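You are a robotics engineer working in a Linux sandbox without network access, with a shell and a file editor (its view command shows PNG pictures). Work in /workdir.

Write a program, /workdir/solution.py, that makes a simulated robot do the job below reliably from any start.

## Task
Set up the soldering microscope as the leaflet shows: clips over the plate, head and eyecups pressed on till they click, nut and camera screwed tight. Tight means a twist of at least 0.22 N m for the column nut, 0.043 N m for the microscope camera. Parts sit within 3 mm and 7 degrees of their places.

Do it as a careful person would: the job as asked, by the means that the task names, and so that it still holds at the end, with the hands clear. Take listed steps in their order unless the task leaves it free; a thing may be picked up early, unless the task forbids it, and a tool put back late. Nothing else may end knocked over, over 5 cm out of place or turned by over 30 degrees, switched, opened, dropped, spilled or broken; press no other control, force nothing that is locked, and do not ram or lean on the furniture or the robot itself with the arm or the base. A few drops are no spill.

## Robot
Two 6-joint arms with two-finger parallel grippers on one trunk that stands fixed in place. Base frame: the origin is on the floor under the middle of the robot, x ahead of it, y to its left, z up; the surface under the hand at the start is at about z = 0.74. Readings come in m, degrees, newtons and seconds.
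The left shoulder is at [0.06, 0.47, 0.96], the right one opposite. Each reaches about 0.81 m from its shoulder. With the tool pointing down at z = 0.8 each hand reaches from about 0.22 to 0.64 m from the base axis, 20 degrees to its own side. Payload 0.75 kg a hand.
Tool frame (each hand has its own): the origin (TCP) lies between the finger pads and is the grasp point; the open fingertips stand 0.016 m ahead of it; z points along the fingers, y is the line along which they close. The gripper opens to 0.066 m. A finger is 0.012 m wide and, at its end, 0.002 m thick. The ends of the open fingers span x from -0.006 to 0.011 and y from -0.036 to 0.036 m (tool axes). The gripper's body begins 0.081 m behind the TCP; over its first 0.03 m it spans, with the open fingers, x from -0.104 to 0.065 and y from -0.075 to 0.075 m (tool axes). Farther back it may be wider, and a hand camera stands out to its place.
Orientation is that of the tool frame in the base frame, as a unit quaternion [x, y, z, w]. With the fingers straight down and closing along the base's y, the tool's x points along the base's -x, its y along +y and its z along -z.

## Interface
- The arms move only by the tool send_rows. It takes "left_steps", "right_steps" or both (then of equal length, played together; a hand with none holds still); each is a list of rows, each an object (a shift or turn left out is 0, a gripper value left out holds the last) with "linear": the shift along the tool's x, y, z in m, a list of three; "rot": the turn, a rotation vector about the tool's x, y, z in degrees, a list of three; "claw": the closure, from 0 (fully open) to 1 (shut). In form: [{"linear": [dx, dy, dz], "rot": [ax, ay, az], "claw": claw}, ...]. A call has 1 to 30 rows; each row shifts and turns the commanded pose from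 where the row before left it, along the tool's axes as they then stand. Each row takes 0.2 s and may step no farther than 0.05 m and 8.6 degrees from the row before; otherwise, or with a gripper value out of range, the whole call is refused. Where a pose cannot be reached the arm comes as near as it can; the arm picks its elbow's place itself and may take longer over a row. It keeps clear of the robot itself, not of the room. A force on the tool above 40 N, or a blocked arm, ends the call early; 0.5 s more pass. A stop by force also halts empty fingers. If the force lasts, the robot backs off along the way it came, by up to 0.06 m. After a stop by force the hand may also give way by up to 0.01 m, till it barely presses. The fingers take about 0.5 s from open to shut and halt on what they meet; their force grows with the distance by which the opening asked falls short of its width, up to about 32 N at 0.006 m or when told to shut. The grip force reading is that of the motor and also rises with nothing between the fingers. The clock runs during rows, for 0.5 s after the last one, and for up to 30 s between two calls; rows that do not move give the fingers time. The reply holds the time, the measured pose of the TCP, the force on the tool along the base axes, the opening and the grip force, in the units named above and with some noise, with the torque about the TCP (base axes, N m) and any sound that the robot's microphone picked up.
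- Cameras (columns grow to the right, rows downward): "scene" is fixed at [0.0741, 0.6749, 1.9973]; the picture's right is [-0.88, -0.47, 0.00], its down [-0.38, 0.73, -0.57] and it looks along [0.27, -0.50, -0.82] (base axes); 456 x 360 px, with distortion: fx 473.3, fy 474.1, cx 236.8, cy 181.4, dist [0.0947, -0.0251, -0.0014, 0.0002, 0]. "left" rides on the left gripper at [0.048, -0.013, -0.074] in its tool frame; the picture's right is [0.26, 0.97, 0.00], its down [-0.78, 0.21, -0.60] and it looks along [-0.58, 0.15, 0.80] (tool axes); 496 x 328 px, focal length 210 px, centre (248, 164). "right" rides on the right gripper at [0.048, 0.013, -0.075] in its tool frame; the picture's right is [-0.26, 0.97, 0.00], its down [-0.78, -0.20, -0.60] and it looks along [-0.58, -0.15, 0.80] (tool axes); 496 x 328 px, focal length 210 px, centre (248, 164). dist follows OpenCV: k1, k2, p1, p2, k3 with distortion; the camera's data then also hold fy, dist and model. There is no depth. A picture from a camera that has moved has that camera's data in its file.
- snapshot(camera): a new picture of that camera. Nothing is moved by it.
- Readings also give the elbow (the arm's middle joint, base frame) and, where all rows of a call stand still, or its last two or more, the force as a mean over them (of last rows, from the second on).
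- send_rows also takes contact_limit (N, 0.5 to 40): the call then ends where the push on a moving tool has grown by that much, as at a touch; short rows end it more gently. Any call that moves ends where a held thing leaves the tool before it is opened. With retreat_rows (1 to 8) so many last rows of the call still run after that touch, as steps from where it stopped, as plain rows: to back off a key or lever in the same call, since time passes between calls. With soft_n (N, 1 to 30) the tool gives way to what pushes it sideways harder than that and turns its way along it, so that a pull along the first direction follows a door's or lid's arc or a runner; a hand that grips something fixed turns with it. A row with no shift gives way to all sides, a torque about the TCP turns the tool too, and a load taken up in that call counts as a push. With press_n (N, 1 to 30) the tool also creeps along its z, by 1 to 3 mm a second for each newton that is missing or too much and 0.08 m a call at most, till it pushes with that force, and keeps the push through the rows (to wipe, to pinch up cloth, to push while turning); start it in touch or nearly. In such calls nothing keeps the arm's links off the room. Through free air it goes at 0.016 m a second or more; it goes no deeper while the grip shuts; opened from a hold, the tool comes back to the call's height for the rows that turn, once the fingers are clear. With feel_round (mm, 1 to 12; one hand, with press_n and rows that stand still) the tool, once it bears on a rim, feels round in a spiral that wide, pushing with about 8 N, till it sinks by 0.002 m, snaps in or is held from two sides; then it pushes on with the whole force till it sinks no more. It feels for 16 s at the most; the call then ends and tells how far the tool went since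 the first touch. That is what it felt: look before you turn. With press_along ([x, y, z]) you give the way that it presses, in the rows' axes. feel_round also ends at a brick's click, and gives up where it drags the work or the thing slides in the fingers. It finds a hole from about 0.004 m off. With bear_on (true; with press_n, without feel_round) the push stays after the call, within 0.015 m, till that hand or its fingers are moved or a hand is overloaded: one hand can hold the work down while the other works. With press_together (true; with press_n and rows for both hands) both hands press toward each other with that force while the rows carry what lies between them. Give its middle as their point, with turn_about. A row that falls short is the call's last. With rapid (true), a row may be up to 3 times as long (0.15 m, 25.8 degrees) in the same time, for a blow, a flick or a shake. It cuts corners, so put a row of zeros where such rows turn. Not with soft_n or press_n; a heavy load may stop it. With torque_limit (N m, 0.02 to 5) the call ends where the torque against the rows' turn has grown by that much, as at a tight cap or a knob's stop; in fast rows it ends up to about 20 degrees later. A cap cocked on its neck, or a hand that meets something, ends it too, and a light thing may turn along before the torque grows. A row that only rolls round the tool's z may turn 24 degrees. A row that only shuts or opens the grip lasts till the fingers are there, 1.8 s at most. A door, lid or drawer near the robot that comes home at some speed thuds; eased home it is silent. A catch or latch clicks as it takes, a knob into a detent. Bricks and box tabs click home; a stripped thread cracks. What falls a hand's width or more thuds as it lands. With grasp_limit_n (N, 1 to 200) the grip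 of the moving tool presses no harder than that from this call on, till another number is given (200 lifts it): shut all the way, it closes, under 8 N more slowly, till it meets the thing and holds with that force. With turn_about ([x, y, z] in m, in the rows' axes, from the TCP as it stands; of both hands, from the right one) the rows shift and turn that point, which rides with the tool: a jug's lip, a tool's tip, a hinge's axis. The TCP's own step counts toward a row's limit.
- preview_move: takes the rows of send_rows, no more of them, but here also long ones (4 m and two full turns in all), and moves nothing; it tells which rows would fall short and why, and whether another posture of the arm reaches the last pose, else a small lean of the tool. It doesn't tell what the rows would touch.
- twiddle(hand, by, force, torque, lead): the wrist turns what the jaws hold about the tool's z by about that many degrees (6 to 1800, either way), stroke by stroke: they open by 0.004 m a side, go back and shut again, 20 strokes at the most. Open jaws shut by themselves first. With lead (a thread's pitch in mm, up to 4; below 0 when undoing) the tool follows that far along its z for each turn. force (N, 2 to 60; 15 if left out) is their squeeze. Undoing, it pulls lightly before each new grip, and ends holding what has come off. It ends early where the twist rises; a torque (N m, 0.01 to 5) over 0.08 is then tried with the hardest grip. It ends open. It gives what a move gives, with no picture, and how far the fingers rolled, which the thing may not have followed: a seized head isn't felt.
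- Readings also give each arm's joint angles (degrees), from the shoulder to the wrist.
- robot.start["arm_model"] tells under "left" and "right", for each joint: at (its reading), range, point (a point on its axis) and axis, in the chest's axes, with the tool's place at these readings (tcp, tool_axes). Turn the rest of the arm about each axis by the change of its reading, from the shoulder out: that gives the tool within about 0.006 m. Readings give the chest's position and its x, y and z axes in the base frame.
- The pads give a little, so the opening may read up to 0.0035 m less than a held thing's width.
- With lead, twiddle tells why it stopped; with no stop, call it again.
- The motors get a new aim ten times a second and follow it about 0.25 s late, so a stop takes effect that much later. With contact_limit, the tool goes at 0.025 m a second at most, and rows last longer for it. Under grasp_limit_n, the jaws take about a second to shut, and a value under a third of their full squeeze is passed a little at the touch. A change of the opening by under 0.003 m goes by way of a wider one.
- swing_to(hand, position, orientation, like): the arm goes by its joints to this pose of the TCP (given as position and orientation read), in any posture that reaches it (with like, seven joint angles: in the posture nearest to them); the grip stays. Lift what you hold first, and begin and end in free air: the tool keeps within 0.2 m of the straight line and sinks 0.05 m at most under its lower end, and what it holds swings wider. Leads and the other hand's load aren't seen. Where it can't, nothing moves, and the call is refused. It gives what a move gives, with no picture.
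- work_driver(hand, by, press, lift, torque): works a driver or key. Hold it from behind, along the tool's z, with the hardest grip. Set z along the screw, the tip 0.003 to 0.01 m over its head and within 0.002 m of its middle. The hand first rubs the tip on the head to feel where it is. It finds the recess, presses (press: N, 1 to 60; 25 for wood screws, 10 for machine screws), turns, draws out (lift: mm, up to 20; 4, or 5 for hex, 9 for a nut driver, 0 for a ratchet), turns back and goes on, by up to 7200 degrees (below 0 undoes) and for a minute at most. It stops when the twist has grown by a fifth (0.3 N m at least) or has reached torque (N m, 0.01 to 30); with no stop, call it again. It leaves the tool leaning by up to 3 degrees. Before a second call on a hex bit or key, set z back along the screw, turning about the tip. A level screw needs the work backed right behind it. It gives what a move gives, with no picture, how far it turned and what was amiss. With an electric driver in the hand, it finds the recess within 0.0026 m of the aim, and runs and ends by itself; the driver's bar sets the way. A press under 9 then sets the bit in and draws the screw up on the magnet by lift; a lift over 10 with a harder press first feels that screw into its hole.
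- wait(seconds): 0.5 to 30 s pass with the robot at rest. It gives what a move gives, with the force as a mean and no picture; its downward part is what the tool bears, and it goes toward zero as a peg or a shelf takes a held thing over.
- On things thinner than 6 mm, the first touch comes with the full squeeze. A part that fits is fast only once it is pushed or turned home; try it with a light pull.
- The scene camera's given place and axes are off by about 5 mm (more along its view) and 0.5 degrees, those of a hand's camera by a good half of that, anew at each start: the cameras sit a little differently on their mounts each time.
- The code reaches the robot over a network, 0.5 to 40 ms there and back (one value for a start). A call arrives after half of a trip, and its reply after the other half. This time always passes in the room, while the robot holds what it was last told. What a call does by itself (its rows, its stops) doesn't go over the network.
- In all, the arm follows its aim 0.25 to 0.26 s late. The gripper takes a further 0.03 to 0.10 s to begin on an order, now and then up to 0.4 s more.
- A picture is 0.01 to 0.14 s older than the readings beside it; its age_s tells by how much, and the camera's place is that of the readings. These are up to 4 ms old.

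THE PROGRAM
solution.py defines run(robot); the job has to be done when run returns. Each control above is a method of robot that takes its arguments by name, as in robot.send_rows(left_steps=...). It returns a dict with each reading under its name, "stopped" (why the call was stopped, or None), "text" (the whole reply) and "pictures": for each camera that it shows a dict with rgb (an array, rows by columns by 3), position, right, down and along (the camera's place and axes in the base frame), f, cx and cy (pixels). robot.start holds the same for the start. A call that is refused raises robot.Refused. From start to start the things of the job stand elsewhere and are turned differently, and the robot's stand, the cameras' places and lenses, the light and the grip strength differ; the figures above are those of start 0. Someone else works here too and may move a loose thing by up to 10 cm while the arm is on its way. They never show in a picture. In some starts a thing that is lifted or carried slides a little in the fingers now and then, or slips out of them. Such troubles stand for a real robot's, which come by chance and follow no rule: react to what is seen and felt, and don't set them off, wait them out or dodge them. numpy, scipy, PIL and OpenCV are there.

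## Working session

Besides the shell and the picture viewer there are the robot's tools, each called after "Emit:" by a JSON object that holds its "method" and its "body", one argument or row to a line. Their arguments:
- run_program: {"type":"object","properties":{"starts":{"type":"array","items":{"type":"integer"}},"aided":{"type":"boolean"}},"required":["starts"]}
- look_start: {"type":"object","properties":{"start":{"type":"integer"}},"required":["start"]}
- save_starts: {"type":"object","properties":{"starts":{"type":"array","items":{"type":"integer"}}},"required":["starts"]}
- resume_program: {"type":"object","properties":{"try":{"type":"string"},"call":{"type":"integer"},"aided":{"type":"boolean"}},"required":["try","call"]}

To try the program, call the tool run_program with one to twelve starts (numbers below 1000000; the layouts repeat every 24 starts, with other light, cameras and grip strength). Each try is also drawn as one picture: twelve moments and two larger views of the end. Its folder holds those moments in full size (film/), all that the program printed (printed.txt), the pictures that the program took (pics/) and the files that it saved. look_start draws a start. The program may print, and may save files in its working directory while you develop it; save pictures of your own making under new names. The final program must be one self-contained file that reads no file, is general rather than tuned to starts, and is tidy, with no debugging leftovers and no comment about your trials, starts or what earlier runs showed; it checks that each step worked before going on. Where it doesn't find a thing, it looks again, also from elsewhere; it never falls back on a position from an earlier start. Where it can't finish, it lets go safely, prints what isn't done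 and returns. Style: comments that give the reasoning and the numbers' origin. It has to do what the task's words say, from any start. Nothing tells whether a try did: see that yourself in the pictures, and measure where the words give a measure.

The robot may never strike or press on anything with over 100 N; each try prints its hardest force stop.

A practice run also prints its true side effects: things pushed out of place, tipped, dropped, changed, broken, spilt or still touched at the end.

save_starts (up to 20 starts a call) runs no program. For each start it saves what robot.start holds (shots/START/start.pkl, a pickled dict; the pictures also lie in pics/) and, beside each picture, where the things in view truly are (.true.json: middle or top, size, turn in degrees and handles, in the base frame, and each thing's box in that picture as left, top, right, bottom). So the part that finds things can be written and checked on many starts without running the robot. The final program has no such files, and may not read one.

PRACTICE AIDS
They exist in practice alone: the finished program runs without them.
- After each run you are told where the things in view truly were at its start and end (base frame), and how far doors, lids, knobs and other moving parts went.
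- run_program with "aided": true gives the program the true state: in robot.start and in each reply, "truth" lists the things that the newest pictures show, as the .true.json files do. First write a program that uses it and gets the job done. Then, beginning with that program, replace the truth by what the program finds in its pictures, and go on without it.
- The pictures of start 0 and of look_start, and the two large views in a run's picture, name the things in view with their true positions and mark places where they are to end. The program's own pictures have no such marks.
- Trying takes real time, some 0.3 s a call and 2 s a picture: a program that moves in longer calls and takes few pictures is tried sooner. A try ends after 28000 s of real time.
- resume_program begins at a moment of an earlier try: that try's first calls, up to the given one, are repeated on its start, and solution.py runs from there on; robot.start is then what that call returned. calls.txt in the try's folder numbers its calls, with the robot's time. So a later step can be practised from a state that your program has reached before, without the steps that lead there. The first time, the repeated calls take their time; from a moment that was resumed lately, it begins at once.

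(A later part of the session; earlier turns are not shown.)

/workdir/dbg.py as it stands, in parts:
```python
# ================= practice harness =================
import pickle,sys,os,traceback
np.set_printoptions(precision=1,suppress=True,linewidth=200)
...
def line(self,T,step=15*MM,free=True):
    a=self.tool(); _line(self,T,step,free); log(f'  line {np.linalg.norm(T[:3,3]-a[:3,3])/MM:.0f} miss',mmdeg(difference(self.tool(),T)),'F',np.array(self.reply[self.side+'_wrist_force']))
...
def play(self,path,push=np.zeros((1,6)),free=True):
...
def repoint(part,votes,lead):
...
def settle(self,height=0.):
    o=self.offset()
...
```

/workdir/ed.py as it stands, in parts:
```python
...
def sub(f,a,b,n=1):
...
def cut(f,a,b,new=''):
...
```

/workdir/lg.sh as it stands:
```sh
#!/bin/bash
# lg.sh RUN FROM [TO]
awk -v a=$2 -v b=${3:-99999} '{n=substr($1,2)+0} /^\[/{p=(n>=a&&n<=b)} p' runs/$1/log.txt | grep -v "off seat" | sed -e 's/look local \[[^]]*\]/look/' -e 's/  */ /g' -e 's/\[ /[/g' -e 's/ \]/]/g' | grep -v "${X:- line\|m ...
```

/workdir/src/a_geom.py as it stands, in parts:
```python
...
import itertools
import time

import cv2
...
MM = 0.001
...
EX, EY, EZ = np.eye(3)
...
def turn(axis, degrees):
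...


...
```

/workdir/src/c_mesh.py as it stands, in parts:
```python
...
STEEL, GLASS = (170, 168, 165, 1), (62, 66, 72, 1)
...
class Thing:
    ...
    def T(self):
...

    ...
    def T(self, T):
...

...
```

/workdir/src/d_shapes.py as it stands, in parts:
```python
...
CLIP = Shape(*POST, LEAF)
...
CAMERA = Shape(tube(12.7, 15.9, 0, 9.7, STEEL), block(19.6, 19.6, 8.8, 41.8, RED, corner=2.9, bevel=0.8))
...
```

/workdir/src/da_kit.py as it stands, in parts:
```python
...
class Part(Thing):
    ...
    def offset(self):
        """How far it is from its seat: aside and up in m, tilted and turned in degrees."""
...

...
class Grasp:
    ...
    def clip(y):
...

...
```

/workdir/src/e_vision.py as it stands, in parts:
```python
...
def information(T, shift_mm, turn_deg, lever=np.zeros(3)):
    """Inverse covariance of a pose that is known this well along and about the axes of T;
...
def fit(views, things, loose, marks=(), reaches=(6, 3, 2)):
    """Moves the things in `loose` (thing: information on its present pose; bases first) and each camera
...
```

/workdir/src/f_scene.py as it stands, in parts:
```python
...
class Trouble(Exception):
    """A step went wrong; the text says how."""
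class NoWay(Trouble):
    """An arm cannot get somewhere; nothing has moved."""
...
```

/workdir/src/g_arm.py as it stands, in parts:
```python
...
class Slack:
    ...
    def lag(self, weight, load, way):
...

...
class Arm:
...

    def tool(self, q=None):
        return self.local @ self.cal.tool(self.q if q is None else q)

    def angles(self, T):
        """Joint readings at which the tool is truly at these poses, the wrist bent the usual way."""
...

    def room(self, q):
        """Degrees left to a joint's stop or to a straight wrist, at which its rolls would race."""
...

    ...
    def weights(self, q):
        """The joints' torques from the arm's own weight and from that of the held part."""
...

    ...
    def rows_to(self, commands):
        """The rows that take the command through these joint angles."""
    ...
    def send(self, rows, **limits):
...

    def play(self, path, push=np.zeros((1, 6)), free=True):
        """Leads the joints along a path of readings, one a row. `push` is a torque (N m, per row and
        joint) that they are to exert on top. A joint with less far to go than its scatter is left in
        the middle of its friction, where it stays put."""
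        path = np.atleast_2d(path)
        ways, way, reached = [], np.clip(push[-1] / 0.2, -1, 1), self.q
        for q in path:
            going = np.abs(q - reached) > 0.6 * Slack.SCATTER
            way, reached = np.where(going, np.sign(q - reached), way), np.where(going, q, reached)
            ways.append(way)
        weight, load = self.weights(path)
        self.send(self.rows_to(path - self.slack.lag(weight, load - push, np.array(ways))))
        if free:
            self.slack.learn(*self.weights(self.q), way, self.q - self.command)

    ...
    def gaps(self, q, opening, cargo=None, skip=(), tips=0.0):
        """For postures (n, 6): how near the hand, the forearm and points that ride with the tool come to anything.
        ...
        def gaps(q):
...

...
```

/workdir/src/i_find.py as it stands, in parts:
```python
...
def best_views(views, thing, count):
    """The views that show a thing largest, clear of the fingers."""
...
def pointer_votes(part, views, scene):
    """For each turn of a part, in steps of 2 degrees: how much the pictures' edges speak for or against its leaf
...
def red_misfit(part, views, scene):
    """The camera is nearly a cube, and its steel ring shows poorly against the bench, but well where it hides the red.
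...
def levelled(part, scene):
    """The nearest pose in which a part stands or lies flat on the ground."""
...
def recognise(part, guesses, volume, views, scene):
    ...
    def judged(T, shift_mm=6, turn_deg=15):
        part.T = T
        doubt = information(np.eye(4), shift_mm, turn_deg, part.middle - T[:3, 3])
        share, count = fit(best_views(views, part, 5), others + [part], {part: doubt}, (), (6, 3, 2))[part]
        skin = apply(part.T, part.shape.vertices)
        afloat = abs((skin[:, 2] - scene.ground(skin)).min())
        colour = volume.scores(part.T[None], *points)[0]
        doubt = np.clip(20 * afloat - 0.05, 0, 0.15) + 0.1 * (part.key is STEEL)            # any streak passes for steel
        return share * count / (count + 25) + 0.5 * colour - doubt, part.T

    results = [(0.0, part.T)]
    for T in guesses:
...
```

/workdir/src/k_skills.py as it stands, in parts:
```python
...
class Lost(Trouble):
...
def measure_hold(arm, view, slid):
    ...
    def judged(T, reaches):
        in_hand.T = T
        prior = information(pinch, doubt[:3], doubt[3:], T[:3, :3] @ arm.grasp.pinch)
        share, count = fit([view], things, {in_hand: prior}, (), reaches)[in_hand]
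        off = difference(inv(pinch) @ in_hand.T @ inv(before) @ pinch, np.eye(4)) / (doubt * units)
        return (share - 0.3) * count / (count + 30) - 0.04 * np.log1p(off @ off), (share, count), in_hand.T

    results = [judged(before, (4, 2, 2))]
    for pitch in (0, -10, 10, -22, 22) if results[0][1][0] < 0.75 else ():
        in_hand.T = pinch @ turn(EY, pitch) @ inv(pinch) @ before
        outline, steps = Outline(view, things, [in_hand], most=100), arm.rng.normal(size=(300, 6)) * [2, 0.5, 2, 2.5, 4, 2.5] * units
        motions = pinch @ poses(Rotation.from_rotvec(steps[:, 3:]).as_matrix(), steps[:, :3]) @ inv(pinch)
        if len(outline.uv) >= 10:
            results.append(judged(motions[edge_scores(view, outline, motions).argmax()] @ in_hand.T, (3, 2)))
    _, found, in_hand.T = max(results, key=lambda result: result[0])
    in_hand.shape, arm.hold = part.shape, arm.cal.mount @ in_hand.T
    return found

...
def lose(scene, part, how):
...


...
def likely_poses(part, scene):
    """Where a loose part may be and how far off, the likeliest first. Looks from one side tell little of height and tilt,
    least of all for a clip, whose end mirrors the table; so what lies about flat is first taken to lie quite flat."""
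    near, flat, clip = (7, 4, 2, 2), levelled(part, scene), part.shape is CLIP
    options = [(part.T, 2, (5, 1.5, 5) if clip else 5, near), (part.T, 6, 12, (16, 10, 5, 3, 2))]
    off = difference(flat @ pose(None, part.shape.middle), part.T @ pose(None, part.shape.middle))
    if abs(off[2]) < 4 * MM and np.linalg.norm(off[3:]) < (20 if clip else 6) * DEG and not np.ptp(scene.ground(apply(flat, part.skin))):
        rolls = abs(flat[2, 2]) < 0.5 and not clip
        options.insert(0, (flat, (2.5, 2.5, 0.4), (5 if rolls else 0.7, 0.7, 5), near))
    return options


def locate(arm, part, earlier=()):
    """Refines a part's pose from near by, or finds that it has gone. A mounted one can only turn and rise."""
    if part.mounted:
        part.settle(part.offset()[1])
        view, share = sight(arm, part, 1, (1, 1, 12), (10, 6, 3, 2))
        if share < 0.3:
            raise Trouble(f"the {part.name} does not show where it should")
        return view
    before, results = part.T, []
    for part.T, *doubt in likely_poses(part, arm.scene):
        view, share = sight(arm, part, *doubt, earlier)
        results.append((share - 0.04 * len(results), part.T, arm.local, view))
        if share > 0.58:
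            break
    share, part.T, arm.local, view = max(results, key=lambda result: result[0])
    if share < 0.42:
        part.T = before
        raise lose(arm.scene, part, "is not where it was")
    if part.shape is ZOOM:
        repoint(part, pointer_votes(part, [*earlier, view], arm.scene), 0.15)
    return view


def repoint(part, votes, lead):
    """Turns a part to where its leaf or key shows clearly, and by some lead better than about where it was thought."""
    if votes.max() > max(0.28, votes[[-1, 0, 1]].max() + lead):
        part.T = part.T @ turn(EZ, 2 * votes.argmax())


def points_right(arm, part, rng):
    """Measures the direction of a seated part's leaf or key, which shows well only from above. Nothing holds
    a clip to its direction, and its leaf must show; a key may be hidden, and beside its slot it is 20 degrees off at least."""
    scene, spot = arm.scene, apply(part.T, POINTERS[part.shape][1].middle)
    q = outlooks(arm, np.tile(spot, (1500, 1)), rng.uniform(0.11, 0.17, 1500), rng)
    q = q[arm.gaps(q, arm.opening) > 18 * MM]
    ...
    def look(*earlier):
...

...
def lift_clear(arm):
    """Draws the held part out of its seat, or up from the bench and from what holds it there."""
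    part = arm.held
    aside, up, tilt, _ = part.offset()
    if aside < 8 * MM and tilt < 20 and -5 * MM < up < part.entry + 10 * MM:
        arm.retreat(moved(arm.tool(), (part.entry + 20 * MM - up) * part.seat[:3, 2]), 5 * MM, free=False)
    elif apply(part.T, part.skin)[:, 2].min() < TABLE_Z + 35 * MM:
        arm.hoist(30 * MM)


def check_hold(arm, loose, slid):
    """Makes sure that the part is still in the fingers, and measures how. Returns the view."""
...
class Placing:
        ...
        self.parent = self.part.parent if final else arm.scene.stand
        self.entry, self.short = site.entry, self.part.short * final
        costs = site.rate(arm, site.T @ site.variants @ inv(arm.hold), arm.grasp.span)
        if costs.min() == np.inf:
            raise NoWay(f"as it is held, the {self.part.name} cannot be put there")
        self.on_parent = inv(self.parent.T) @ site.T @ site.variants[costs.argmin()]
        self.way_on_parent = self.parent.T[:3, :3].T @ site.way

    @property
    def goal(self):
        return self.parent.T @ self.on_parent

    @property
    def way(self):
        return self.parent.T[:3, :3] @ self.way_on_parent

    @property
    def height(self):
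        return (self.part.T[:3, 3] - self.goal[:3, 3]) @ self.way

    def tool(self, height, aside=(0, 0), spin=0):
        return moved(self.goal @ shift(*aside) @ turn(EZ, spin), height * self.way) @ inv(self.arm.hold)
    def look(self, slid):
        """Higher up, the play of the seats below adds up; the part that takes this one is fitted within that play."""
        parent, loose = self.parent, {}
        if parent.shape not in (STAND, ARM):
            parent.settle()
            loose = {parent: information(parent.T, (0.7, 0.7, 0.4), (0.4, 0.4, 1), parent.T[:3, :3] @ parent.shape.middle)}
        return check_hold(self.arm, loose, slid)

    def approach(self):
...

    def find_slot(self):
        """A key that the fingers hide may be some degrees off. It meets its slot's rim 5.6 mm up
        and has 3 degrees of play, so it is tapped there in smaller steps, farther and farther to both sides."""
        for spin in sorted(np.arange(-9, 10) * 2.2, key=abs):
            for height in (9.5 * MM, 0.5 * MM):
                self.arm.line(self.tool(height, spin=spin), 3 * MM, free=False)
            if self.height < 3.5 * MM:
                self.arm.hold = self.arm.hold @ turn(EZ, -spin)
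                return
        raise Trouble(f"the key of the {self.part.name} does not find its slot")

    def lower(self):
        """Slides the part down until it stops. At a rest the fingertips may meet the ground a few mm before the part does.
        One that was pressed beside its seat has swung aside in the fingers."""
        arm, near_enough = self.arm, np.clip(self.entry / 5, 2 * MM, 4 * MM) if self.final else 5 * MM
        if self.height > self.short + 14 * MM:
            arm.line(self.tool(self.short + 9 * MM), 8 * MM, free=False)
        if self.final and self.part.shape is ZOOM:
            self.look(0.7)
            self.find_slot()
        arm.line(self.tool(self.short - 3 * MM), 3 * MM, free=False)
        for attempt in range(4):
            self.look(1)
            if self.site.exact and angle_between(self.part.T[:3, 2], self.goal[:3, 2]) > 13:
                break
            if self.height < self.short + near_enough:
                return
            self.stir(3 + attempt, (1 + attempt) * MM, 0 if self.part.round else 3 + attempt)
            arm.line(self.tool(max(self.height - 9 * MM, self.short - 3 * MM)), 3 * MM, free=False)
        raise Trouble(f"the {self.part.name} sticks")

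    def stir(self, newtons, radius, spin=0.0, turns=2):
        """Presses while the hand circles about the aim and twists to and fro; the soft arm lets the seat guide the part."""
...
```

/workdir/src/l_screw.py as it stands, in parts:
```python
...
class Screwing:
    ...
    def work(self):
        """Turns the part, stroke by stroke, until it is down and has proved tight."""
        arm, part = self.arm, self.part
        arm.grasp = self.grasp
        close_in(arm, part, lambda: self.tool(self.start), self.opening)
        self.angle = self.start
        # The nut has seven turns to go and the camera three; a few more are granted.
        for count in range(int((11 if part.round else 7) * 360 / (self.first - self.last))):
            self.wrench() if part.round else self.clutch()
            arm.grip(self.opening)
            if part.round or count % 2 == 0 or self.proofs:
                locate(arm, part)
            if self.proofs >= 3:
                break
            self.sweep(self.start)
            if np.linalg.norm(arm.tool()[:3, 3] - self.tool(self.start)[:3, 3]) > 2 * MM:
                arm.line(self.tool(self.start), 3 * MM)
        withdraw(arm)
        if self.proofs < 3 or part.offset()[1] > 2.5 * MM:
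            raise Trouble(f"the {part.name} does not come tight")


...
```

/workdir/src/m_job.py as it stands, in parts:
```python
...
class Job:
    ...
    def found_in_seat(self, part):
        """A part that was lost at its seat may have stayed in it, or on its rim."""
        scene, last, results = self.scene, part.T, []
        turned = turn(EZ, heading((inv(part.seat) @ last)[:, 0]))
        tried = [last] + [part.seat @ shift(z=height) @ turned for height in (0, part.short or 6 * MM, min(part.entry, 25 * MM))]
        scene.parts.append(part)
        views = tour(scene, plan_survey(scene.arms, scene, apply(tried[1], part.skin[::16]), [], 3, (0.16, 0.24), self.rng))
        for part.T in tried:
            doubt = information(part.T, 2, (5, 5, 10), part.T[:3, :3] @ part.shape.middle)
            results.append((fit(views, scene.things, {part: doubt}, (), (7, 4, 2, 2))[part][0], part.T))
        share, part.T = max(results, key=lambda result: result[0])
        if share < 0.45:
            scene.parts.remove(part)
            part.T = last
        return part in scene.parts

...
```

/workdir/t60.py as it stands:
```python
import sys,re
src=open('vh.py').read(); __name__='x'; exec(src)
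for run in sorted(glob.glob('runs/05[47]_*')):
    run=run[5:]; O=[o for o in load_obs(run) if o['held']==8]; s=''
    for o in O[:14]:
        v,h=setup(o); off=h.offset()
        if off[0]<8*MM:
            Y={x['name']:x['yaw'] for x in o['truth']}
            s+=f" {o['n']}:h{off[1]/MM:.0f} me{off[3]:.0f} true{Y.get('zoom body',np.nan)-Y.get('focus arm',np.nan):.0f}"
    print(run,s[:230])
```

View /workdir/v/a.jpg

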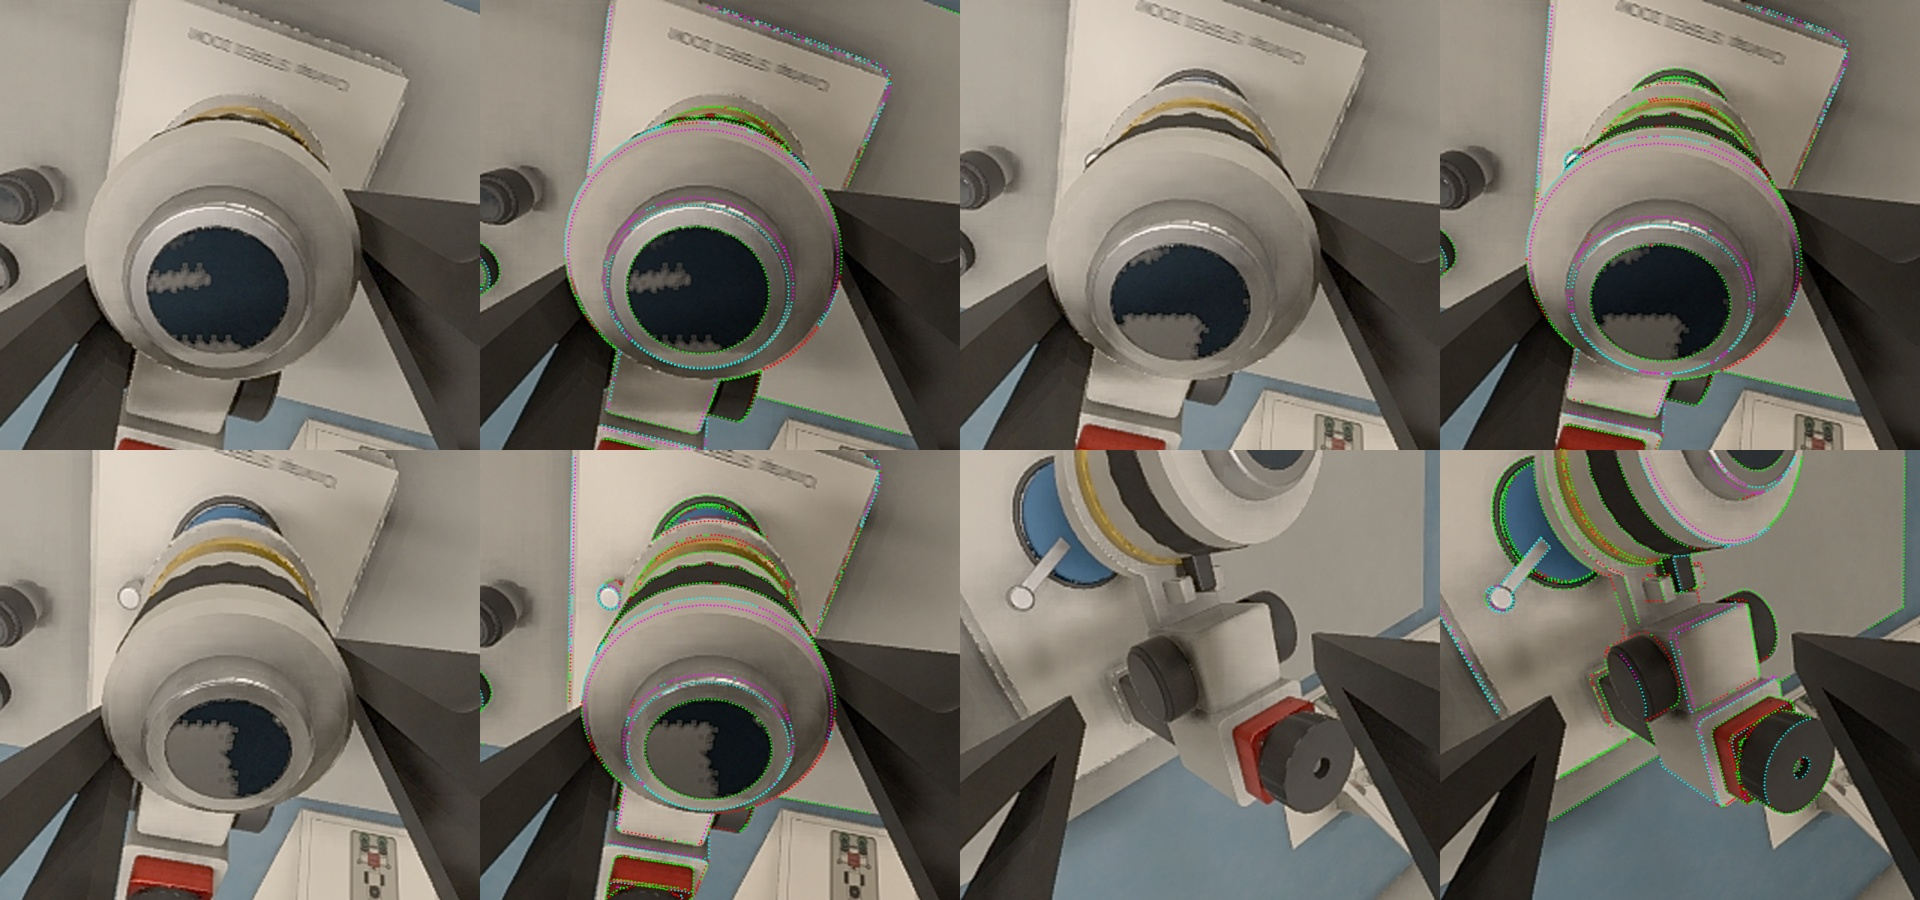

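```bash
cd /workdir && for r in runs/05[347]_*; do echo -n "$r: "; awk '/PLAN zoom/{f=1} /CHECKPOINT zoom/{f=0} f' $r/log.txt | grep "stir(\|lower()\|PRINT" | sed 's/off.*//; s/\[[0-9]*\] *//; s/PRINT Trying again://' | tr '\n' ';' | cut -c1-420; echo; done; python t60.py | cut -c1-200
```

```text
runs/053_start11: lower() h 11.2 -> 0.3 ;lower() h 27.1 -> 0.2 ;

runs/053_start14: stir(3.0, 0.002) h 34.4 -> 28.7 ;stir(3, 0.001, 3) h 6.3 -> 6.5 ;stir(4, 0.002, 4) h 6.7 -> 1.1 ;lower() h 28.7 -> 1.3 ;

runs/053_start5: 
runs/053_start6: lower() h 10.2 -> -1.3 ;stir(3, 0.001, 3) h 6.3 -> 0.9 ;lower() h 27.9 -> 0.2 ;

runs/054_start24: stir(3, 0.001, 3) h 6.4 -> 2.1 ;lower() h 27.5 -> 0.8 ;

runs/054_start27: lower() h 28.7 -> -0.7 ;

runs/054_start29: stir(3, 0.001, 3) h 5.7 -> -0.1 ;lower() h 30.3 -> -0.0 ;

runs/054_start37: lower() h 27.9 -> 0.4 ;

runs/054_start42: lower() h 27.8 -> 0.3 ;

runs/054_start43: lower() h 27.2 -> -0.5 ;

runs/054_start46: lower() h 28.9 -> 0.0 ;

runs/054_start47: lower() h 25.2 -> 0.3 ;

runs/057_start26: 
runs/057_start28: lower() h 28.4 -> 0.4 ;

runs/057_start31: stir(3, 0.001, 3) h 6.2 -> 1.7 ;lower() h 28.2 -> 0.2 ;

runs/057_start32: 
runs/057_start33: stir(3, 0.001, 3) h 5.0 -> 0.1 ;lower() h 30.6 -> 1.1 ;

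runs/057_start34: stir(3, 0.001, 3) h 5.1 -> 2.5 ;lower() h 28.4 -> -0.0 ;

runs/057_start39: lower() h 12.6 -> -1.3 ;lower() h 12.7 -> 0.4 ;stir(3.0, 0.002) h 31.0 -> 25.4 ;stir(3, 0.001, 3) h 6.4 -> 5.8 ;stir(4, 0.002, 4) h 6.2 -> 5.5 ;stir(5, 0.003, 5) h 6.1 -> 4.6 ;stir(6, 0.004, 6) h 6.0 -> 2.8 ; the zoom body sticks.;stir(3, 0.001, 3) h 6.0 -> 4.8 ;stir(4, 0.002, 4) h 5.7 -> 3.8 ;stir(5, 0.003, 5) h 5.2 -> 3.7 ;stir(6, 0.004, 6) h 5.1 -> 2.8 ; the zoom body sticks.;lower() h 10.4 -> 0.7 ;stir(3, 0.001, 

runs/057_start40: lower() h 28.3 -> 0.1 ;

runs/057_start41: lower() h 10.5 -> 0.5 ;stir(3.0, 0.002) h 32.1 -> 25.6 ;stir(3, 0.001, 3) h 6.2 -> 3.9 ;lower() h 25.6 -> 3.4 ; the zoom body is not in its place.;stir(3, 0.001, 3) h 5.8 -> 6.4 ;stir(4, 0.002, 4) h 6.3 -> 6.4 ;stir(5, 0.003, 5) h 6.0 -> 5.9 ;stir(6, 0.004, 6) h 6.1 -> 4.9 ; the zoom body sticks.;stir(3, 0.001, 3) h 6.2 -> 6.0 ;stir(4, 0.002, 4) h 6.0 -> 5.5 ;stir(5, 0.003, 5) h 6.0 -> 5.4 ;stir(6, 0.004, 6) h 6.3 ->

runs/057_start44: 
runs/057_start45: lower() h 12.9 -> 0.8 ;stir(3, 0.001, 3) h 6.1 -> 0.9 ;lower() h 30.1 -> 0.2 ;

runs/057_start70: stir(3, 0.001, 3) h 5.9 -> 6.2 ;stir(4, 0.002, 4) h 6.0 -> 6.0 ;stir(5, 0.003, 5) h 5.7 -> 5.1 ;stir(6, 0.004, 6) h 5.6 -> 4.3 ; the zoom body sticks.;stir(3, 0.001, 3) h 5.6 -> 6.9 ;stir(4, 0.002, 4) h 5.8 -> 6.5 ;stir(5, 0.003, 5) h 5.9 -> 6.2 ;stir(6, 0.004, 6) h 5.6 -> 6.3 ; the zoom body sticks.;lower() h 10.3 -> 0.4 ;lower() h 29.9 -> -0.2 ;

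054_start24  635:h55 me0 true1 637:h42 me0 true1 642:h6 me1 true2 645:h1 me1 true2
054_start27  577:h53 me1 true0 579:h42 me0 true-1 584:h-1 me1 true0
054_start29  687:h54 me0 true1 689:h43 me0 true1 694:h6 me1 true1 697:h-0 me-0 true0
054_start37  591:h57 me0 true2 593:h44 me0 true1 598:h0 me-0 true1
054_start42  570:h54 me0 true1 572:h41 me0 true1 577:h0 me1 true1
054_start43  636:h57 me0 true0 638:h43 me0 true0 643:h-0 me0 true0
054_start46  636:h55 me-0 true0 638:h45 me-0 true0 643:h0 me0 true0
054_start47  507:h53 me0 true3 509:h41 me-0 true2 514:h0 me0 true2
057_start26 
057_start28  964:h54 me0 true-1 966:h42 me0 true0 971:h0 me1 true0
057_start31  854:h53 me0 true0 856:h42 me0 true0 861:h6 me1 true1 864:h0 me0 true0
057_start32 
057_start33  630:h63 me0 true4 632:h45 me1 true4 637:h5 me0 true3 640:h1 me-0 true4
057_start34  743:h55 me0 true1 745:h41 me0 true1 750:h5 me1 true1 753:h-0 me-0 true1
057_start39  785:h52 me-0 true8 787:h40 me0 true9 793:h6 me0 true10 796:h6 me0 true11 799:h6 me0 true11
057_start40  602:h56 me-0 true0 604:h42 me0 true0 609:h0 me0 true-1
057_start41  637:h57 me-0 true-7 639:h43 me-0 true-8 645:h6 me0 true-7 648:h3 me1 true-8 664:h53 me3 true-7 667:h56 me-0 true-10 669:h42 me0 true-10 674:h6 me0 true-10 677:h6 me-0 true-10
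057_start44 
057_start45  673:h55 me-0 true0 675:h41 me-0 true0 680:h6 me0 true0 683:h0 me-0 true0
057_start70  612:h54 me1 true-5 614:h43 me0 true-5 619:h6 me0 true-6 622:h6 me0 true-6 625:h6 me1 true-7 628:h6 me0 true-9 632:h5 me-1 true-10 636:h58 me-0 true-9 638:h39 me-0 true-9 643:h6 me-0 true-
```

```bash
cd /workdir && X='mass' W=230 ./lg.sh 059_start60 640 672 | cut -c1-200; echo; X='mass' W=230 ./lg.sh 059_start62 570 597 | cut -c1-200; echo;  X='mass' W=330 ./lg.sh 059_start50 632 641 | cut -c1-330;  X='mass' W=330 ./lg.sh 059_start61 26 32 | cut -c1-330; X='mass' W=330 ./lg.sh 059_start60 156 166 | cut -c1-330
```

```text
[640] line 12 miss [1. -0.8 4. -0.8 -0.6 0.1] F [10.1 -12.3 -0.2]
[641] line 25 miss [-1.4 -0.4 -0.2 -0.2 -0. -0.1] F [3.4 -2.5 -5.1]
[642] look stand [0.4 -0.4 -0.1] 0.60 | column nut 0.83/127 d[-0.2 -0.1 -0.1 0.3 -0.4 -0.2] truth-me [-0.6 0.7 0.4] tilt 0/0
[642] settle column nut [0.2 7.4 0.4 0.]
[643] grip 49.2 -> 49.1 0.1 [-0.8 0.8 -1.5 0.3 0.2 0.]
[646] look stand [0.2 -0.5 -0.1] 0.47 | column nut 0.88/134 d[-0.1 0. -0.4 0.1 -0. -1.9] truth-me [-0.3 0.5 0.2] tilt 0/0
[647] line 26 miss [-1.2 -1.6 -0.1 0.2 0.3 -0.] F [-0.5 -0.6 2.7]
[648] look stand [0.1 -0.6 -0.1] 0.56 | column nut 0.82/150 d[-0. 0.1 0.1 -0.2 0.1 0.5] truth-me [-0.2 0.6 0.2] tilt 0/0
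[649] line 13 miss [-0.4 -0.8 6.8 -0.9 -0.4 0.1] F [11.1 -19.9 3.3]
[649] PRINT Trying again: something bars the way to the column nut.
[650] grip 53.4 -> 54.0 0.0 [0.2 -0.2 -1.1 0.1 0. 0.1]
[651] line 13 miss [0.7 -1.7 0.6 -0.2 -0. -0.] F [5.1 -10.2 -1.4]
[652] line 28 miss [1.4 -0.4 -1.8 0.1 0.2 -0.3] F [1.2 -1. -4.2]
[653] grip 49.2 -> 49.1 0.0 [0.1 0. 0.4 -0.1 -0. -0.]
[656] look stand [0. -0.6 -0.2] 0.45 | column nut 0.84/136 d[0.1 0.3 -0.2 0.1 -0. 0.9] truth-me [-0.2 0.5 0.4] tilt 0/0
[657] line 23 miss [0.8 0.3 1.4 -0.2 0.1 0.3] F [0.4 -3. 4.]
[658] look stand [0.1 -0.7 -0.1] 0.35 | column nut 0.84/155 d[0.1 0.2 0.1 -0.3 0.2 3.2] truth-me [-0.2 0.5 0.3] tilt 0/0
[659] line 13 miss [-1. -0.9 -1. 0. 0.1 -0.2] F [2.3 -3. 4.]
[660] line 2 miss [0. -1.7 4.8 -0.3 -0.2 0.1] F [-4.2 5.1 -1.3]
[660] PRINT Trying again: something bars the way to the column nut.
[661] grip 53.4 -> 53.9 0.0 [0.5 -0.7 2.5 -0.1 -0.1 -0.4]
[662] line 10 miss [1.2 -1.3 -1.3 -0.2 -0.2 -0.5] F [7. -12. -1.6]
[663] line 30 miss [-0.2 -0.7 -4.4 0.3 0.1 -0.5] F [-7.7 14.5 -3.6]
[664] grip 49.2 -> 49.0 0.2 [-0.2 0.6 1.2 -0. -0. 0.]
[667] look stand [0.1 -0.6 -0.1] 0.46 | column nut 0.88/134 d[0.1 0.2 -0. 0. -0. -1.6] truth-me [-0.2 0.6 0.3] tilt 0/0
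[668] line 26 miss [-1.3 0.1 -1.5 -0.2 0.1 0.1] F [-2.3 2.3 0.9]
[669] look stand [0. -0.7 -0.1] 0.56 | column nut 0.80/149 d[0.2 0.2 -0.1 -0.2 0.1 -0.2] truth-me [-0.3 0.5 0.4] tilt 0/0
[670] line 12 miss [-0. 0.7 -1.5 0.4 0.5 0.1] F [-7.5 13.8 -1.9]
[671] line 2 miss [-0.5 -0.2 0.2 0. 0.3 -0.3] F [7.2 -11.4 -1.1]
[672] line 8 miss [-1.1 -0.4 -0. 0. 0. -0.2] F [-2.7 3. 2.1]

[571] STROKE left lean 30 10->-110 h 5.0 proofs 0 30:15(37.2) 30:3(37.2) 30:10(37.2) 30:20(37.2) [-15.0]
[572] grip 49.2 -> 48.8 0.2 [0. 1.5 -7.9 0.6 0.3 0.3]
[573] look stand [0.2 0. -0.1] 0.56 | column nut 0.80/162 d[0.1 0.8 -0.5 0.2 0. 0.8] truth-me [-0.3 -0.6 -0.6] tilt 0/0
[575] grip 0.0 -> 34.7 17.5 [-0.2 -1.2 -1. -0.1 0.2 0.2]
[579] STROKE left lean 30 10->-110 h 4.5 proofs 0 30:18(34.7) 30:3(34.6) 30:5(34.6) 30:17(34.6) [-134.0]
[580] grip 49.2 -> 49.6 0.0 [0.6 0.8 -0.5 0.2 -0.2 -0.3]
[581] look stand [0.2 0. -0.1] 0.70 | column nut 0.81/168 d[0.1 0.7 -0.4 0.3 -0.1 -6.6] truth-me [-0.3 -0.6 -0.2] tilt 0/0
[583] line 4 miss [1.7 -0.1 9.1 -0.5 -0.4 0.7] F [-6.4 11.1 -1.6]
[584] grip 0.0 -> 0.0 17.7 [1.7 0.1 3.5 -0.2 -0.4 -0.1]
[584] STROKE left lean 30 10->10 h 4.1 proofs 0 [-134.0]
[584] PRINT Trying again: the fingers lost the column nut.
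[585] grip 53.4 -> 53.1 0.0 [0.5 -1.2 1.5 -0.3 -0.1 -0.1]
[586] line 11 miss [1.7 -0.6 -1.9 -0.1 -0.1 -0.1] F [5.8 -8.2 -1.7]
[587] line 30 miss [1. -0.3 -2.8 -0. -0.1 0.1] F [1.3 -1.3 -3.6]
[588] grip 49.2 -> 49.0 0.1 [-0.1 0.1 4.4 -0.2 -0.2 0.]
[591] look stand [-0.2 -0.1 -0.1] 0.38 | column nut 0.87/140 d[-0.7 -0.3 -0.3 -0. 0.1 3.8] truth-me [0.5 0.4 0.1] tilt 0/0
[592] line 27 miss [0.3 -0.4 0.3 -0.2 0.1 0.1] F [0.7 -2.7 3.1]
[593] look stand [0.2 -0.2 -0.1] 0.49 | column nut 0.88/156 d[0.1 -0.1 0. -0.1 0.2 0.7] truth-me [0. 0.4 0.1] tilt 0/0
[594] line 12 miss [-0.3 -0.5 -1.2 -0.2 0.3 0.2] F [1.2 -3.5 4.]
[595] line 7 miss [0.1 -0.3 -0.4 -0.1 0.1 -0.2] F [1.7 -3. 3.6]
[596] grip 0.0 -> 36.8 18.3 [-0.1 0.3 0.1 0.2 0.1 0.2]

[633] line 4 miss [1.7 3. 5.6 0.2 0.8 -0.7] F [12.6 14.6 -2.6]
[634] line 15 miss [1.2 3.2 6.8 0.2 0.2 -0.6] F [10.9 12. -1.8]
[636] line 3 miss [-0. 2.4 4.3 0.2 0.2 -0.4] F [-4.9 -6.1 -2.8]
[637] REPLY send_rows None {'right hand out of reach, approached as far as the arm can': 'row 1 (row 1: the arm is stretched; short by 0.01 m and 1.0 degrees)'}
[637] PRINT Trying again: the right arm fell short.
[639] look stand [0.9 0.1 0.] 0.72 | held 0.79/605 d[-0.1 0. 0. 0. 1.8 -1.1] truth-me [2.6 0.6 -0.2] tilt 2/3
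[640] edge step [-1.1 0.5 27.3 2.1 -0.9 -0.8] F [3.2 4.7 -6.7]
[29] PRINT Looking again: the right arm fell short.
[156] line 7 miss [0. 0.8 1.1 0. 0.1 -0.1] F [-2.2 5.9 4.2]
[157] line 10 miss [1. -0.7 4.5 -0.4 -0.4 0.3] F [-2.3 5.4 7.2]
[157] touch() h 19.3 -> 8.5 off [1.3 -0.8 -0.4 -0.4 0.3] F [-2.3 5.4 7.2]
[158] stir(4.0, 0.003) h 8.5 -> 8.1 off [-0.6 3.4 0.4 1.2 0.9] F [-3.7 5.6 11.5]
[159] line 10 miss [0.8 -1.3 0.9 -0.1 0.3 0.1] F [2.6 -8. -7.3]
[160] look stand [-0.3 0. 0.1] 0.78 | held 0.61/71 d[-0.1 -0.1 -0.1 -0.1 1. 0.4] truth-me [-3.5 0.1 2.2] tilt 14/1
[161] line 7 miss [-0.1 0.1 1.9 -0. 0.2 0.2] F [0.3 1.5 2.7]
[162] line 11 miss [-0.6 1. 4.9 0.3 0.3 -0.1] F [-1.8 5.9 4.4]
[162] touch() h 19.4 -> 8.7 off [-0.7 1.2 0.3 0.3 -0.1] F [-1.8 5.9 4.4]
[163] REPLY send_rows None {'left hand out of reach, approached as far as the arm can': "row 6 (row 6: the arm would meet the robot's body; short by 0.003 m and 0.0 degrees)"}
[163] PRINT Trying again: the left arm fell short.
[165] look stand [-0.4 0.2 -0.1] 0.69 | held 0.73/77 d[-0.7 -0.1 1.5 1.6 9. 0.1] truth-me [-3.4 0.1 0.1] tilt 14/11
[166] line 30 miss [-2.7 2.2 -8.6 1.1 1. 0.1] F [2.4 -6. -7.2]
[166] PRINT Trying again: as it is held, the stage clip cannot be put there.
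```

```bash
cd /workdir && cat > e.py <<'E'
from ed import *
# camera twins
sub('i_f','''        doubt = np.clip(20 * afloat - 0.05, 0, 0.15) + 0.1 * (part.key is STEEL)            # any streak passes for steel
''','''        doubt = np.clip(20 * afloat - 0.05, 0, 0.15) + 0.1 * (part.key is STEEL)            # any streak passes for steel
        if part.shape is CAMERA:                # blur alone makes a misfit of 0.15
            doubt += red_misfit(part, best_views(views, part, 6), scene) - 0.15
''')
sub('k_sk','''    near, flat, clip = (7, 4, 2, 2), levelled(part, scene), part.shape is CLIP
''','''    near, flat, clip = (7, 4, 2, 2), levelled(part, scene), part.shape is CLIP
    aside, up, tilt, turned = part.offset()
    if clip and aside < 4 * MM and abs(up) < 5 * MM and tilt < 15:          # in its hole; a wide search would end on its shadow
        return [(part.seat @ turn(EZ, turned), 1.2, (3, 3, 8), near), (part.T, 1.5, 5, near)]
''')
sub('k_sk','''            raise Trouble(f"the {part.name} does not show where it should")
''','''            raise lose(arm.scene, part, "does not show where it should")
''')
sub('k_sk','''        repoint(part, pointer_votes(part, [*earlier, view], arm.scene), 0.15)
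    return view
''','''        repoint(part, pointer_votes(part, [*earlier, view], arm.scene), 0.15)
    if part.shape is CAMERA and not earlier:
        find_ring(part, view, arm.scene)
    return view


def find_ring(part, view, scene):
    """Turns the camera over if its ring shows clearly better on another of its six faces."""
    results, info, view.info = [], view.info, None
    for part.T in [part.T, *part.T @ part.twins]:
        doubt = information(np.eye(4), 2, 3, part.T[:3, :3] @ part.shape.middle)
        share = fit([view], scene.things, {part: doubt}, (), (7, 4, 2, 2))[part][0]
        results.append((share - 2 * red_misfit(part, [view], scene) - 0.12 * bool(results), part.T))
    part.T, view.info = max(results, key=lambda result: result[0])[1], info
''')
sub('k_sk','''    for pitch in (0, -10, 10, -22, 22) if results[0][1][0] < 0.75 else ():
''','''    share = results[0][1][0]
    for pitch in (0, -10, 10, -22, 22) * int(share < 0.75) + (-35, 35, -48, 48) * int(share < 0.55 and slid >= 1):
''')
sub('k_sk','''        """Higher up, the play of the seats below adds up; the part that takes this one is fitted within that play."""
        parent, loose = self.parent, {}
''','''        """Higher up, the play of the seats below adds up; the part that takes this one is fitted within that play.
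        A part that has swung in the fingers asks for another pose of the hand, which must be free too."""
        arm, parent, loose = self.arm, self.parent, {}
''')
sub('k_sk','''        return check_hold(self.arm, loose, slid)
''','''        view, q = check_hold(arm, loose, slid), arm.angles(self.tool(self.short))
        if arm.room(q) > 0 and arm.gaps(q[None], arm.opening, skip=[self.part], tips=3 * MM)[0] < -3 * MM and not self.part.clicked:
            raise NoWay(f"as it is held now, the {self.part.name} leaves no room for the hand")
        return view
''')
cut('k_sk','''    def find_slot(self):''','''    def lower(self):''','''    def find_slot(self):
        """A key that the fingers hide may be some degrees off. It meets its slot's rim 5.6 mm up, and twisting
        to and fro there finds the slot from 4 degrees away; that is tried farther and farther to both sides."""
        for change in np.diff([0, 0, 0, -5, 5, -10, 10, 0]):
            self.arm.hold = self.arm.hold @ turn(EZ, -change)
            for height in (9.5 * MM, -1.5 * MM):
                self.arm.line(self.tool(height), 3 * MM, free=False)
            if self.height > 2.5 * MM:
                self.stir(3, 1.3 * MM, 3.5)
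                self.arm.line(self.tool(-2 * MM), 3 * MM, free=False)
                self.look(1)
            if self.height < 2.5 * MM:
                return
        raise Trouble(f"the key of the {self.part.name} does not find its slot")

''')
sub('k_sk','''            if self.height < self.short + near_enough:
                return
''','''            if self.final and self.part.tight and self.height < self.short - 2.2 * MM:
                raise Trouble(f"the {self.part.name} sinks deeper than its thread would let it")
            if self.height < self.short + near_enough:
                return
''')
sub('g_arm','''        weight, load = self.weights(path)
        self.send(self.rows_to(path - self.slack.lag(weight, load - push, np.array(ways))))
''','''        (weight, load), leant = self.weights(path), self.leaning
        self.send(self.rows_to(path - self.slack.lag(weight, load - push, np.array(ways))))
        if self.leaning and not leant:          # the moves that back off are let through
            raise Trouble(f"the {self.side} arm has touched something")
''')
sub('g_arm','''    def tool(self, q=None):
        return self.local''','''    @property
    def leaning(self):
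        return any("leant on" in key for key in self.reply)

    def tool(self, q=None):
        return self.local''')
sub('l_sc','''            if np.linalg.norm(arm.tool()[:3, 3] - self.tool(self.start)[:3, 3]) > 2 * MM:
                arm.line(self.tool(self.start), 3 * MM)
''','''            for allowed in (2 * MM, 3.5 * MM, 3.5 * MM):
                if np.linalg.norm(arm.tool()[:3, 3] - self.tool(self.start)[:3, 3]) > allowed:
                    arm.line(self.tool(self.start), 3 * MM)
''')
sub('m_job','''        if share < 0.45:
            scene.parts.remove(part)
            part.T = last
''','''        aside, up, tilt, _ = part.offset()
        if share < 0.45 or part.shape is CAMERA and red_misfit(part, views, scene) > 0.25:
            scene.parts.remove(part)
            part.T = last
        elif part.tight and aside < 2.5 * MM and tilt < 5 and -2 * MM < up < part.short + 2.5 * MM:
            part.settle(up)                     # its thread may have caught, so it is not lifted again
''')
sub('a_geom','import time\n','')
E
python e.py && sed -i 's/^import pickle,sys,os,traceback/import pickle,sys,os,traceback,time/' dbg.py && cat ed.py off.py vh.py t66.py; sed -n 1,30p src/a_geom.py; grep -n "def find_slot" -A22 src/k_sk*
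```

```text
import glob
def path(f):
    if '/' in f or f.endswith('.py'): return f
    L=[x for x in sorted(glob.glob('/workdir/src/*.py')) if x.split('/')[-1].startswith(f if '_' in f else f+'_')]; assert len(L)==1,(f,L); return L[0]
def sub(f,a,b,n=1):
    f=path(f); s=open(f).read(); assert s.count(a)>=1,(f,a); assert n==0 or s.count(a)==n,(f,a,s.count(a)); open(f,'w').write(s.replace(a,b))
def cut(f,a,b,new=''):
    f=path(f); s=open(f).read(); i=s.index(a); j=s.index(b,i+1) if b else len(s); open(f,'w').write(s[:i]+new+s[j:])
from lib import *
import pickle,glob
_d=open('/workdir/dbg.py').read(); exec(_d[_d.index('def restore'):_d.index('def start_no')])
Job.kit=property(lambda s:s.scene.kit)
def load_ck(f):
    S=pickle.load(open(f,'rb'))
    class R: start=None
    return restore(R,S)
def obs(run):
    f=open(glob.glob(f'/workdir/runs/{run}_*')[0]+'/obs.pkl','rb'); O=[]
    while True:
        try: O.append(pickle.load(f))
        except EOFError: return O
def first_ck(run): return sorted(glob.glob(f'/workdir/runs/{run}/ck_*.pkl'),key=lambda s:int(s.split('_')[-1][:-4]))[0]
def survey_views(run):
    f=first_ck(run); job=load_ck(f); n=int(f.split('_')[-1][:-4]); V=[]
    for p in sorted(glob.glob(f'/workdir/runs/{run}/pics/*.json')):
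        k,side=os.path.basename(p)[:-5].split('_')
        if side=='scene' or not 0<int(k)<=n+1: continue
        d=json.load(open(p)); d['rgb']=cv2.imread(p[:-4]+'png')[...,::-1]; v=View(d); a=[a for a in job.scene.arms if a.side==side][0]
        v.arm=a; v.q=a.chain.solve_all(v.T@inv(a.cal.given))[0]; v.near=[Thing(finger_shape(.066),inv(a.cal.mount),'fingers')]; a.expect(v); v.info=None; V.append(v)
    return job,V
# vh.py RUN:call ... : zoomed held part
from off import *
import sys
exec(open('dbg_common.py').read())
def load_obs(run):
    f=open(f'/workdir/runs/{run}/obs.pkl','rb'); O=[]
    while True:
        try: O.append(pickle.load(f))
        except EOFError: break
    return O
job=load_ck(sorted(glob.glob('runs/057_start39/ck_*.pkl'))[0]); sc=job.scene; K=job.kit
def setup(o):
    for p in K: p.fasten(None)
    sc.set_board(o['board']); sc.stand.T=o['stand']; sc.parts=[]
    for p,(T,ins,m) in zip(K,o['parts']):
        p.T=T
        if m: p.fasten(p.parent)
        if ins: sc.parts.append(p)
    v=View.__new__(View); v.rgb,v.f,v.centre,v.T,v.info,v.prior=[o[k] for k in('rgb','f','centre','T','info','prior')]; v.size=np.array(v.rgb.shape[1::-1])
    v.near=[Thing(finger_shape(o['opening']),inv(o['mount']),'fingers')]
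    held=None if o['held'] is None else K[o['held']]
    if held: v.near.append(Thing(held.shape,inv(o['mount'])@o['hold']))
    return v,held
def zoom(v,th,T,things,S=7,R=45):
    c=v.pixels(apply(inv(v.T)@T,np.array([[0,0,.018]])))[0]
    raw=cv2.resize((255*(v.rgb[...,::-1]/255.)**.7).astype('u1'),None,fx=S,fy=S,interpolation=cv2.INTER_CUBIC)
    im=draw(v,things,[th],S); x,y=(np.maximum(c-R,0)*S).astype(int)
    return [cv2.resize(a[y:y+2*R*S,x:x+2*R*S],(320,320),interpolation=cv2.INTER_AREA) for a in(raw,im)]
if __name__=='__main__':
    P=[]; C={}
    for a in sys.argv[1:]:
        run,n=a.split(':'); run=run if '_' in run else '057_start'+run
        if run not in C: C[run]=load_obs(run)
        o=[o for o in C[run] if o['n']==int(n)][0]; v,held=setup(o)
        th=v.near[1] if held else K[o['loose'][0]]
        P+=zoom(v,th,v.T@th.T if held else th.T,[t for t in sc.things if t is not held])
    cv2.imwrite('v/a.jpg',tile(P,6))
from off import *
for run in sorted(sum([glob.glob('runs/'+a+'*') for a in sys.argv[1:]],[])):
    run=run[5:]; job,V=survey_views(run); sc=job.scene; p=job.kit[15]; T0=p.T.copy(); r=[]
    for tw in [np.eye(4),*p.twins]:
        p.T=T0@tw; vs=best_views(V,p,5)
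        s,c=fit(vs,sc.things,{p:information(np.eye(4),6,15,p.middle-p.T[:3,3])},(),(6,3,2))[p]
        r.append((s,red_misfit(p,vs,sc),red_misfit(p,best_views(V,p,10),sc)))
    r=np.array(r); print(run,f'{T0[2,2]:.1f}',r[:,0],r[:,1],r[:,2],flush=True)
import functools
import itertools

import cv2
import numpy as np
from scipy.ndimage import map_coordinates
from scipy.sparse.csgraph import dijkstra
from scipy.spatial.transform import Rotation

MM = 0.001
DEG = np.pi / 180
EX, EY, EZ = np.eye(3)


# ---------------------------------------------------------------- rigid motions

def unit(v):
    v = np.asarray(v, float)
    return v / (np.linalg.norm(v, axis=-1, keepdims=True) + 1e-12)


def rot(vec):
    """Rotation matrix of a rotation vector in radians."""
    return cv2.Rodrigues(np.asarray(vec, float).reshape(3, 1))[0]


def rotvec(R):
    return Rotation.from_matrix(R).as_rotvec()


362:    def find_slot(self):
363-        """A key that the fingers hide may be some degrees off. It meets its slot's rim 5.6 mm up, and twisting
364-        to and fro there finds the slot from 4 degrees away; that is tried farther and farther to both sides."""
365-        for change in np.diff([0, 0, 0, -5, 5, -10, 10, 0]):
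366-            self.arm.hold = self.arm.hold @ turn(EZ, -change)
367-            for height in (9.5 * MM, -1.5 * MM):
368-                self.arm.line(self.tool(height), 3 * MM, free=False)
369-            if self.height > 2.5 * MM:
370-                self.stir(3, 1.3 * MM, 3.5)
371-                self.arm.line(self.tool(-2 * MM), 3 * MM, free=False)
372-                self.look(1)
373-            if self.height < 2.5 * MM:
374-                return
375-        raise Trouble(f"the key of the {self.part.name} does not find its slot")
376-
377-    def lower(self):
378-        """Slides the part down until it stops. At a rest the fingertips may meet the ground a few mm before the part does.
379-        One that was pressed beside its seat has swung aside in the fingers."""
380-        arm, near_enough = self.arm, np.clip(self.entry / 5, 2 * MM, 4 * MM) if self.final else 5 * MM
381-        if self.height > self.short + 14 * MM:
382-            arm.line(self.tool(self.short + 9 * MM), 8 * MM, free=False)
383-        if self.final and self.part.shape is ZOOM:
384-            self.look(0.7)
```

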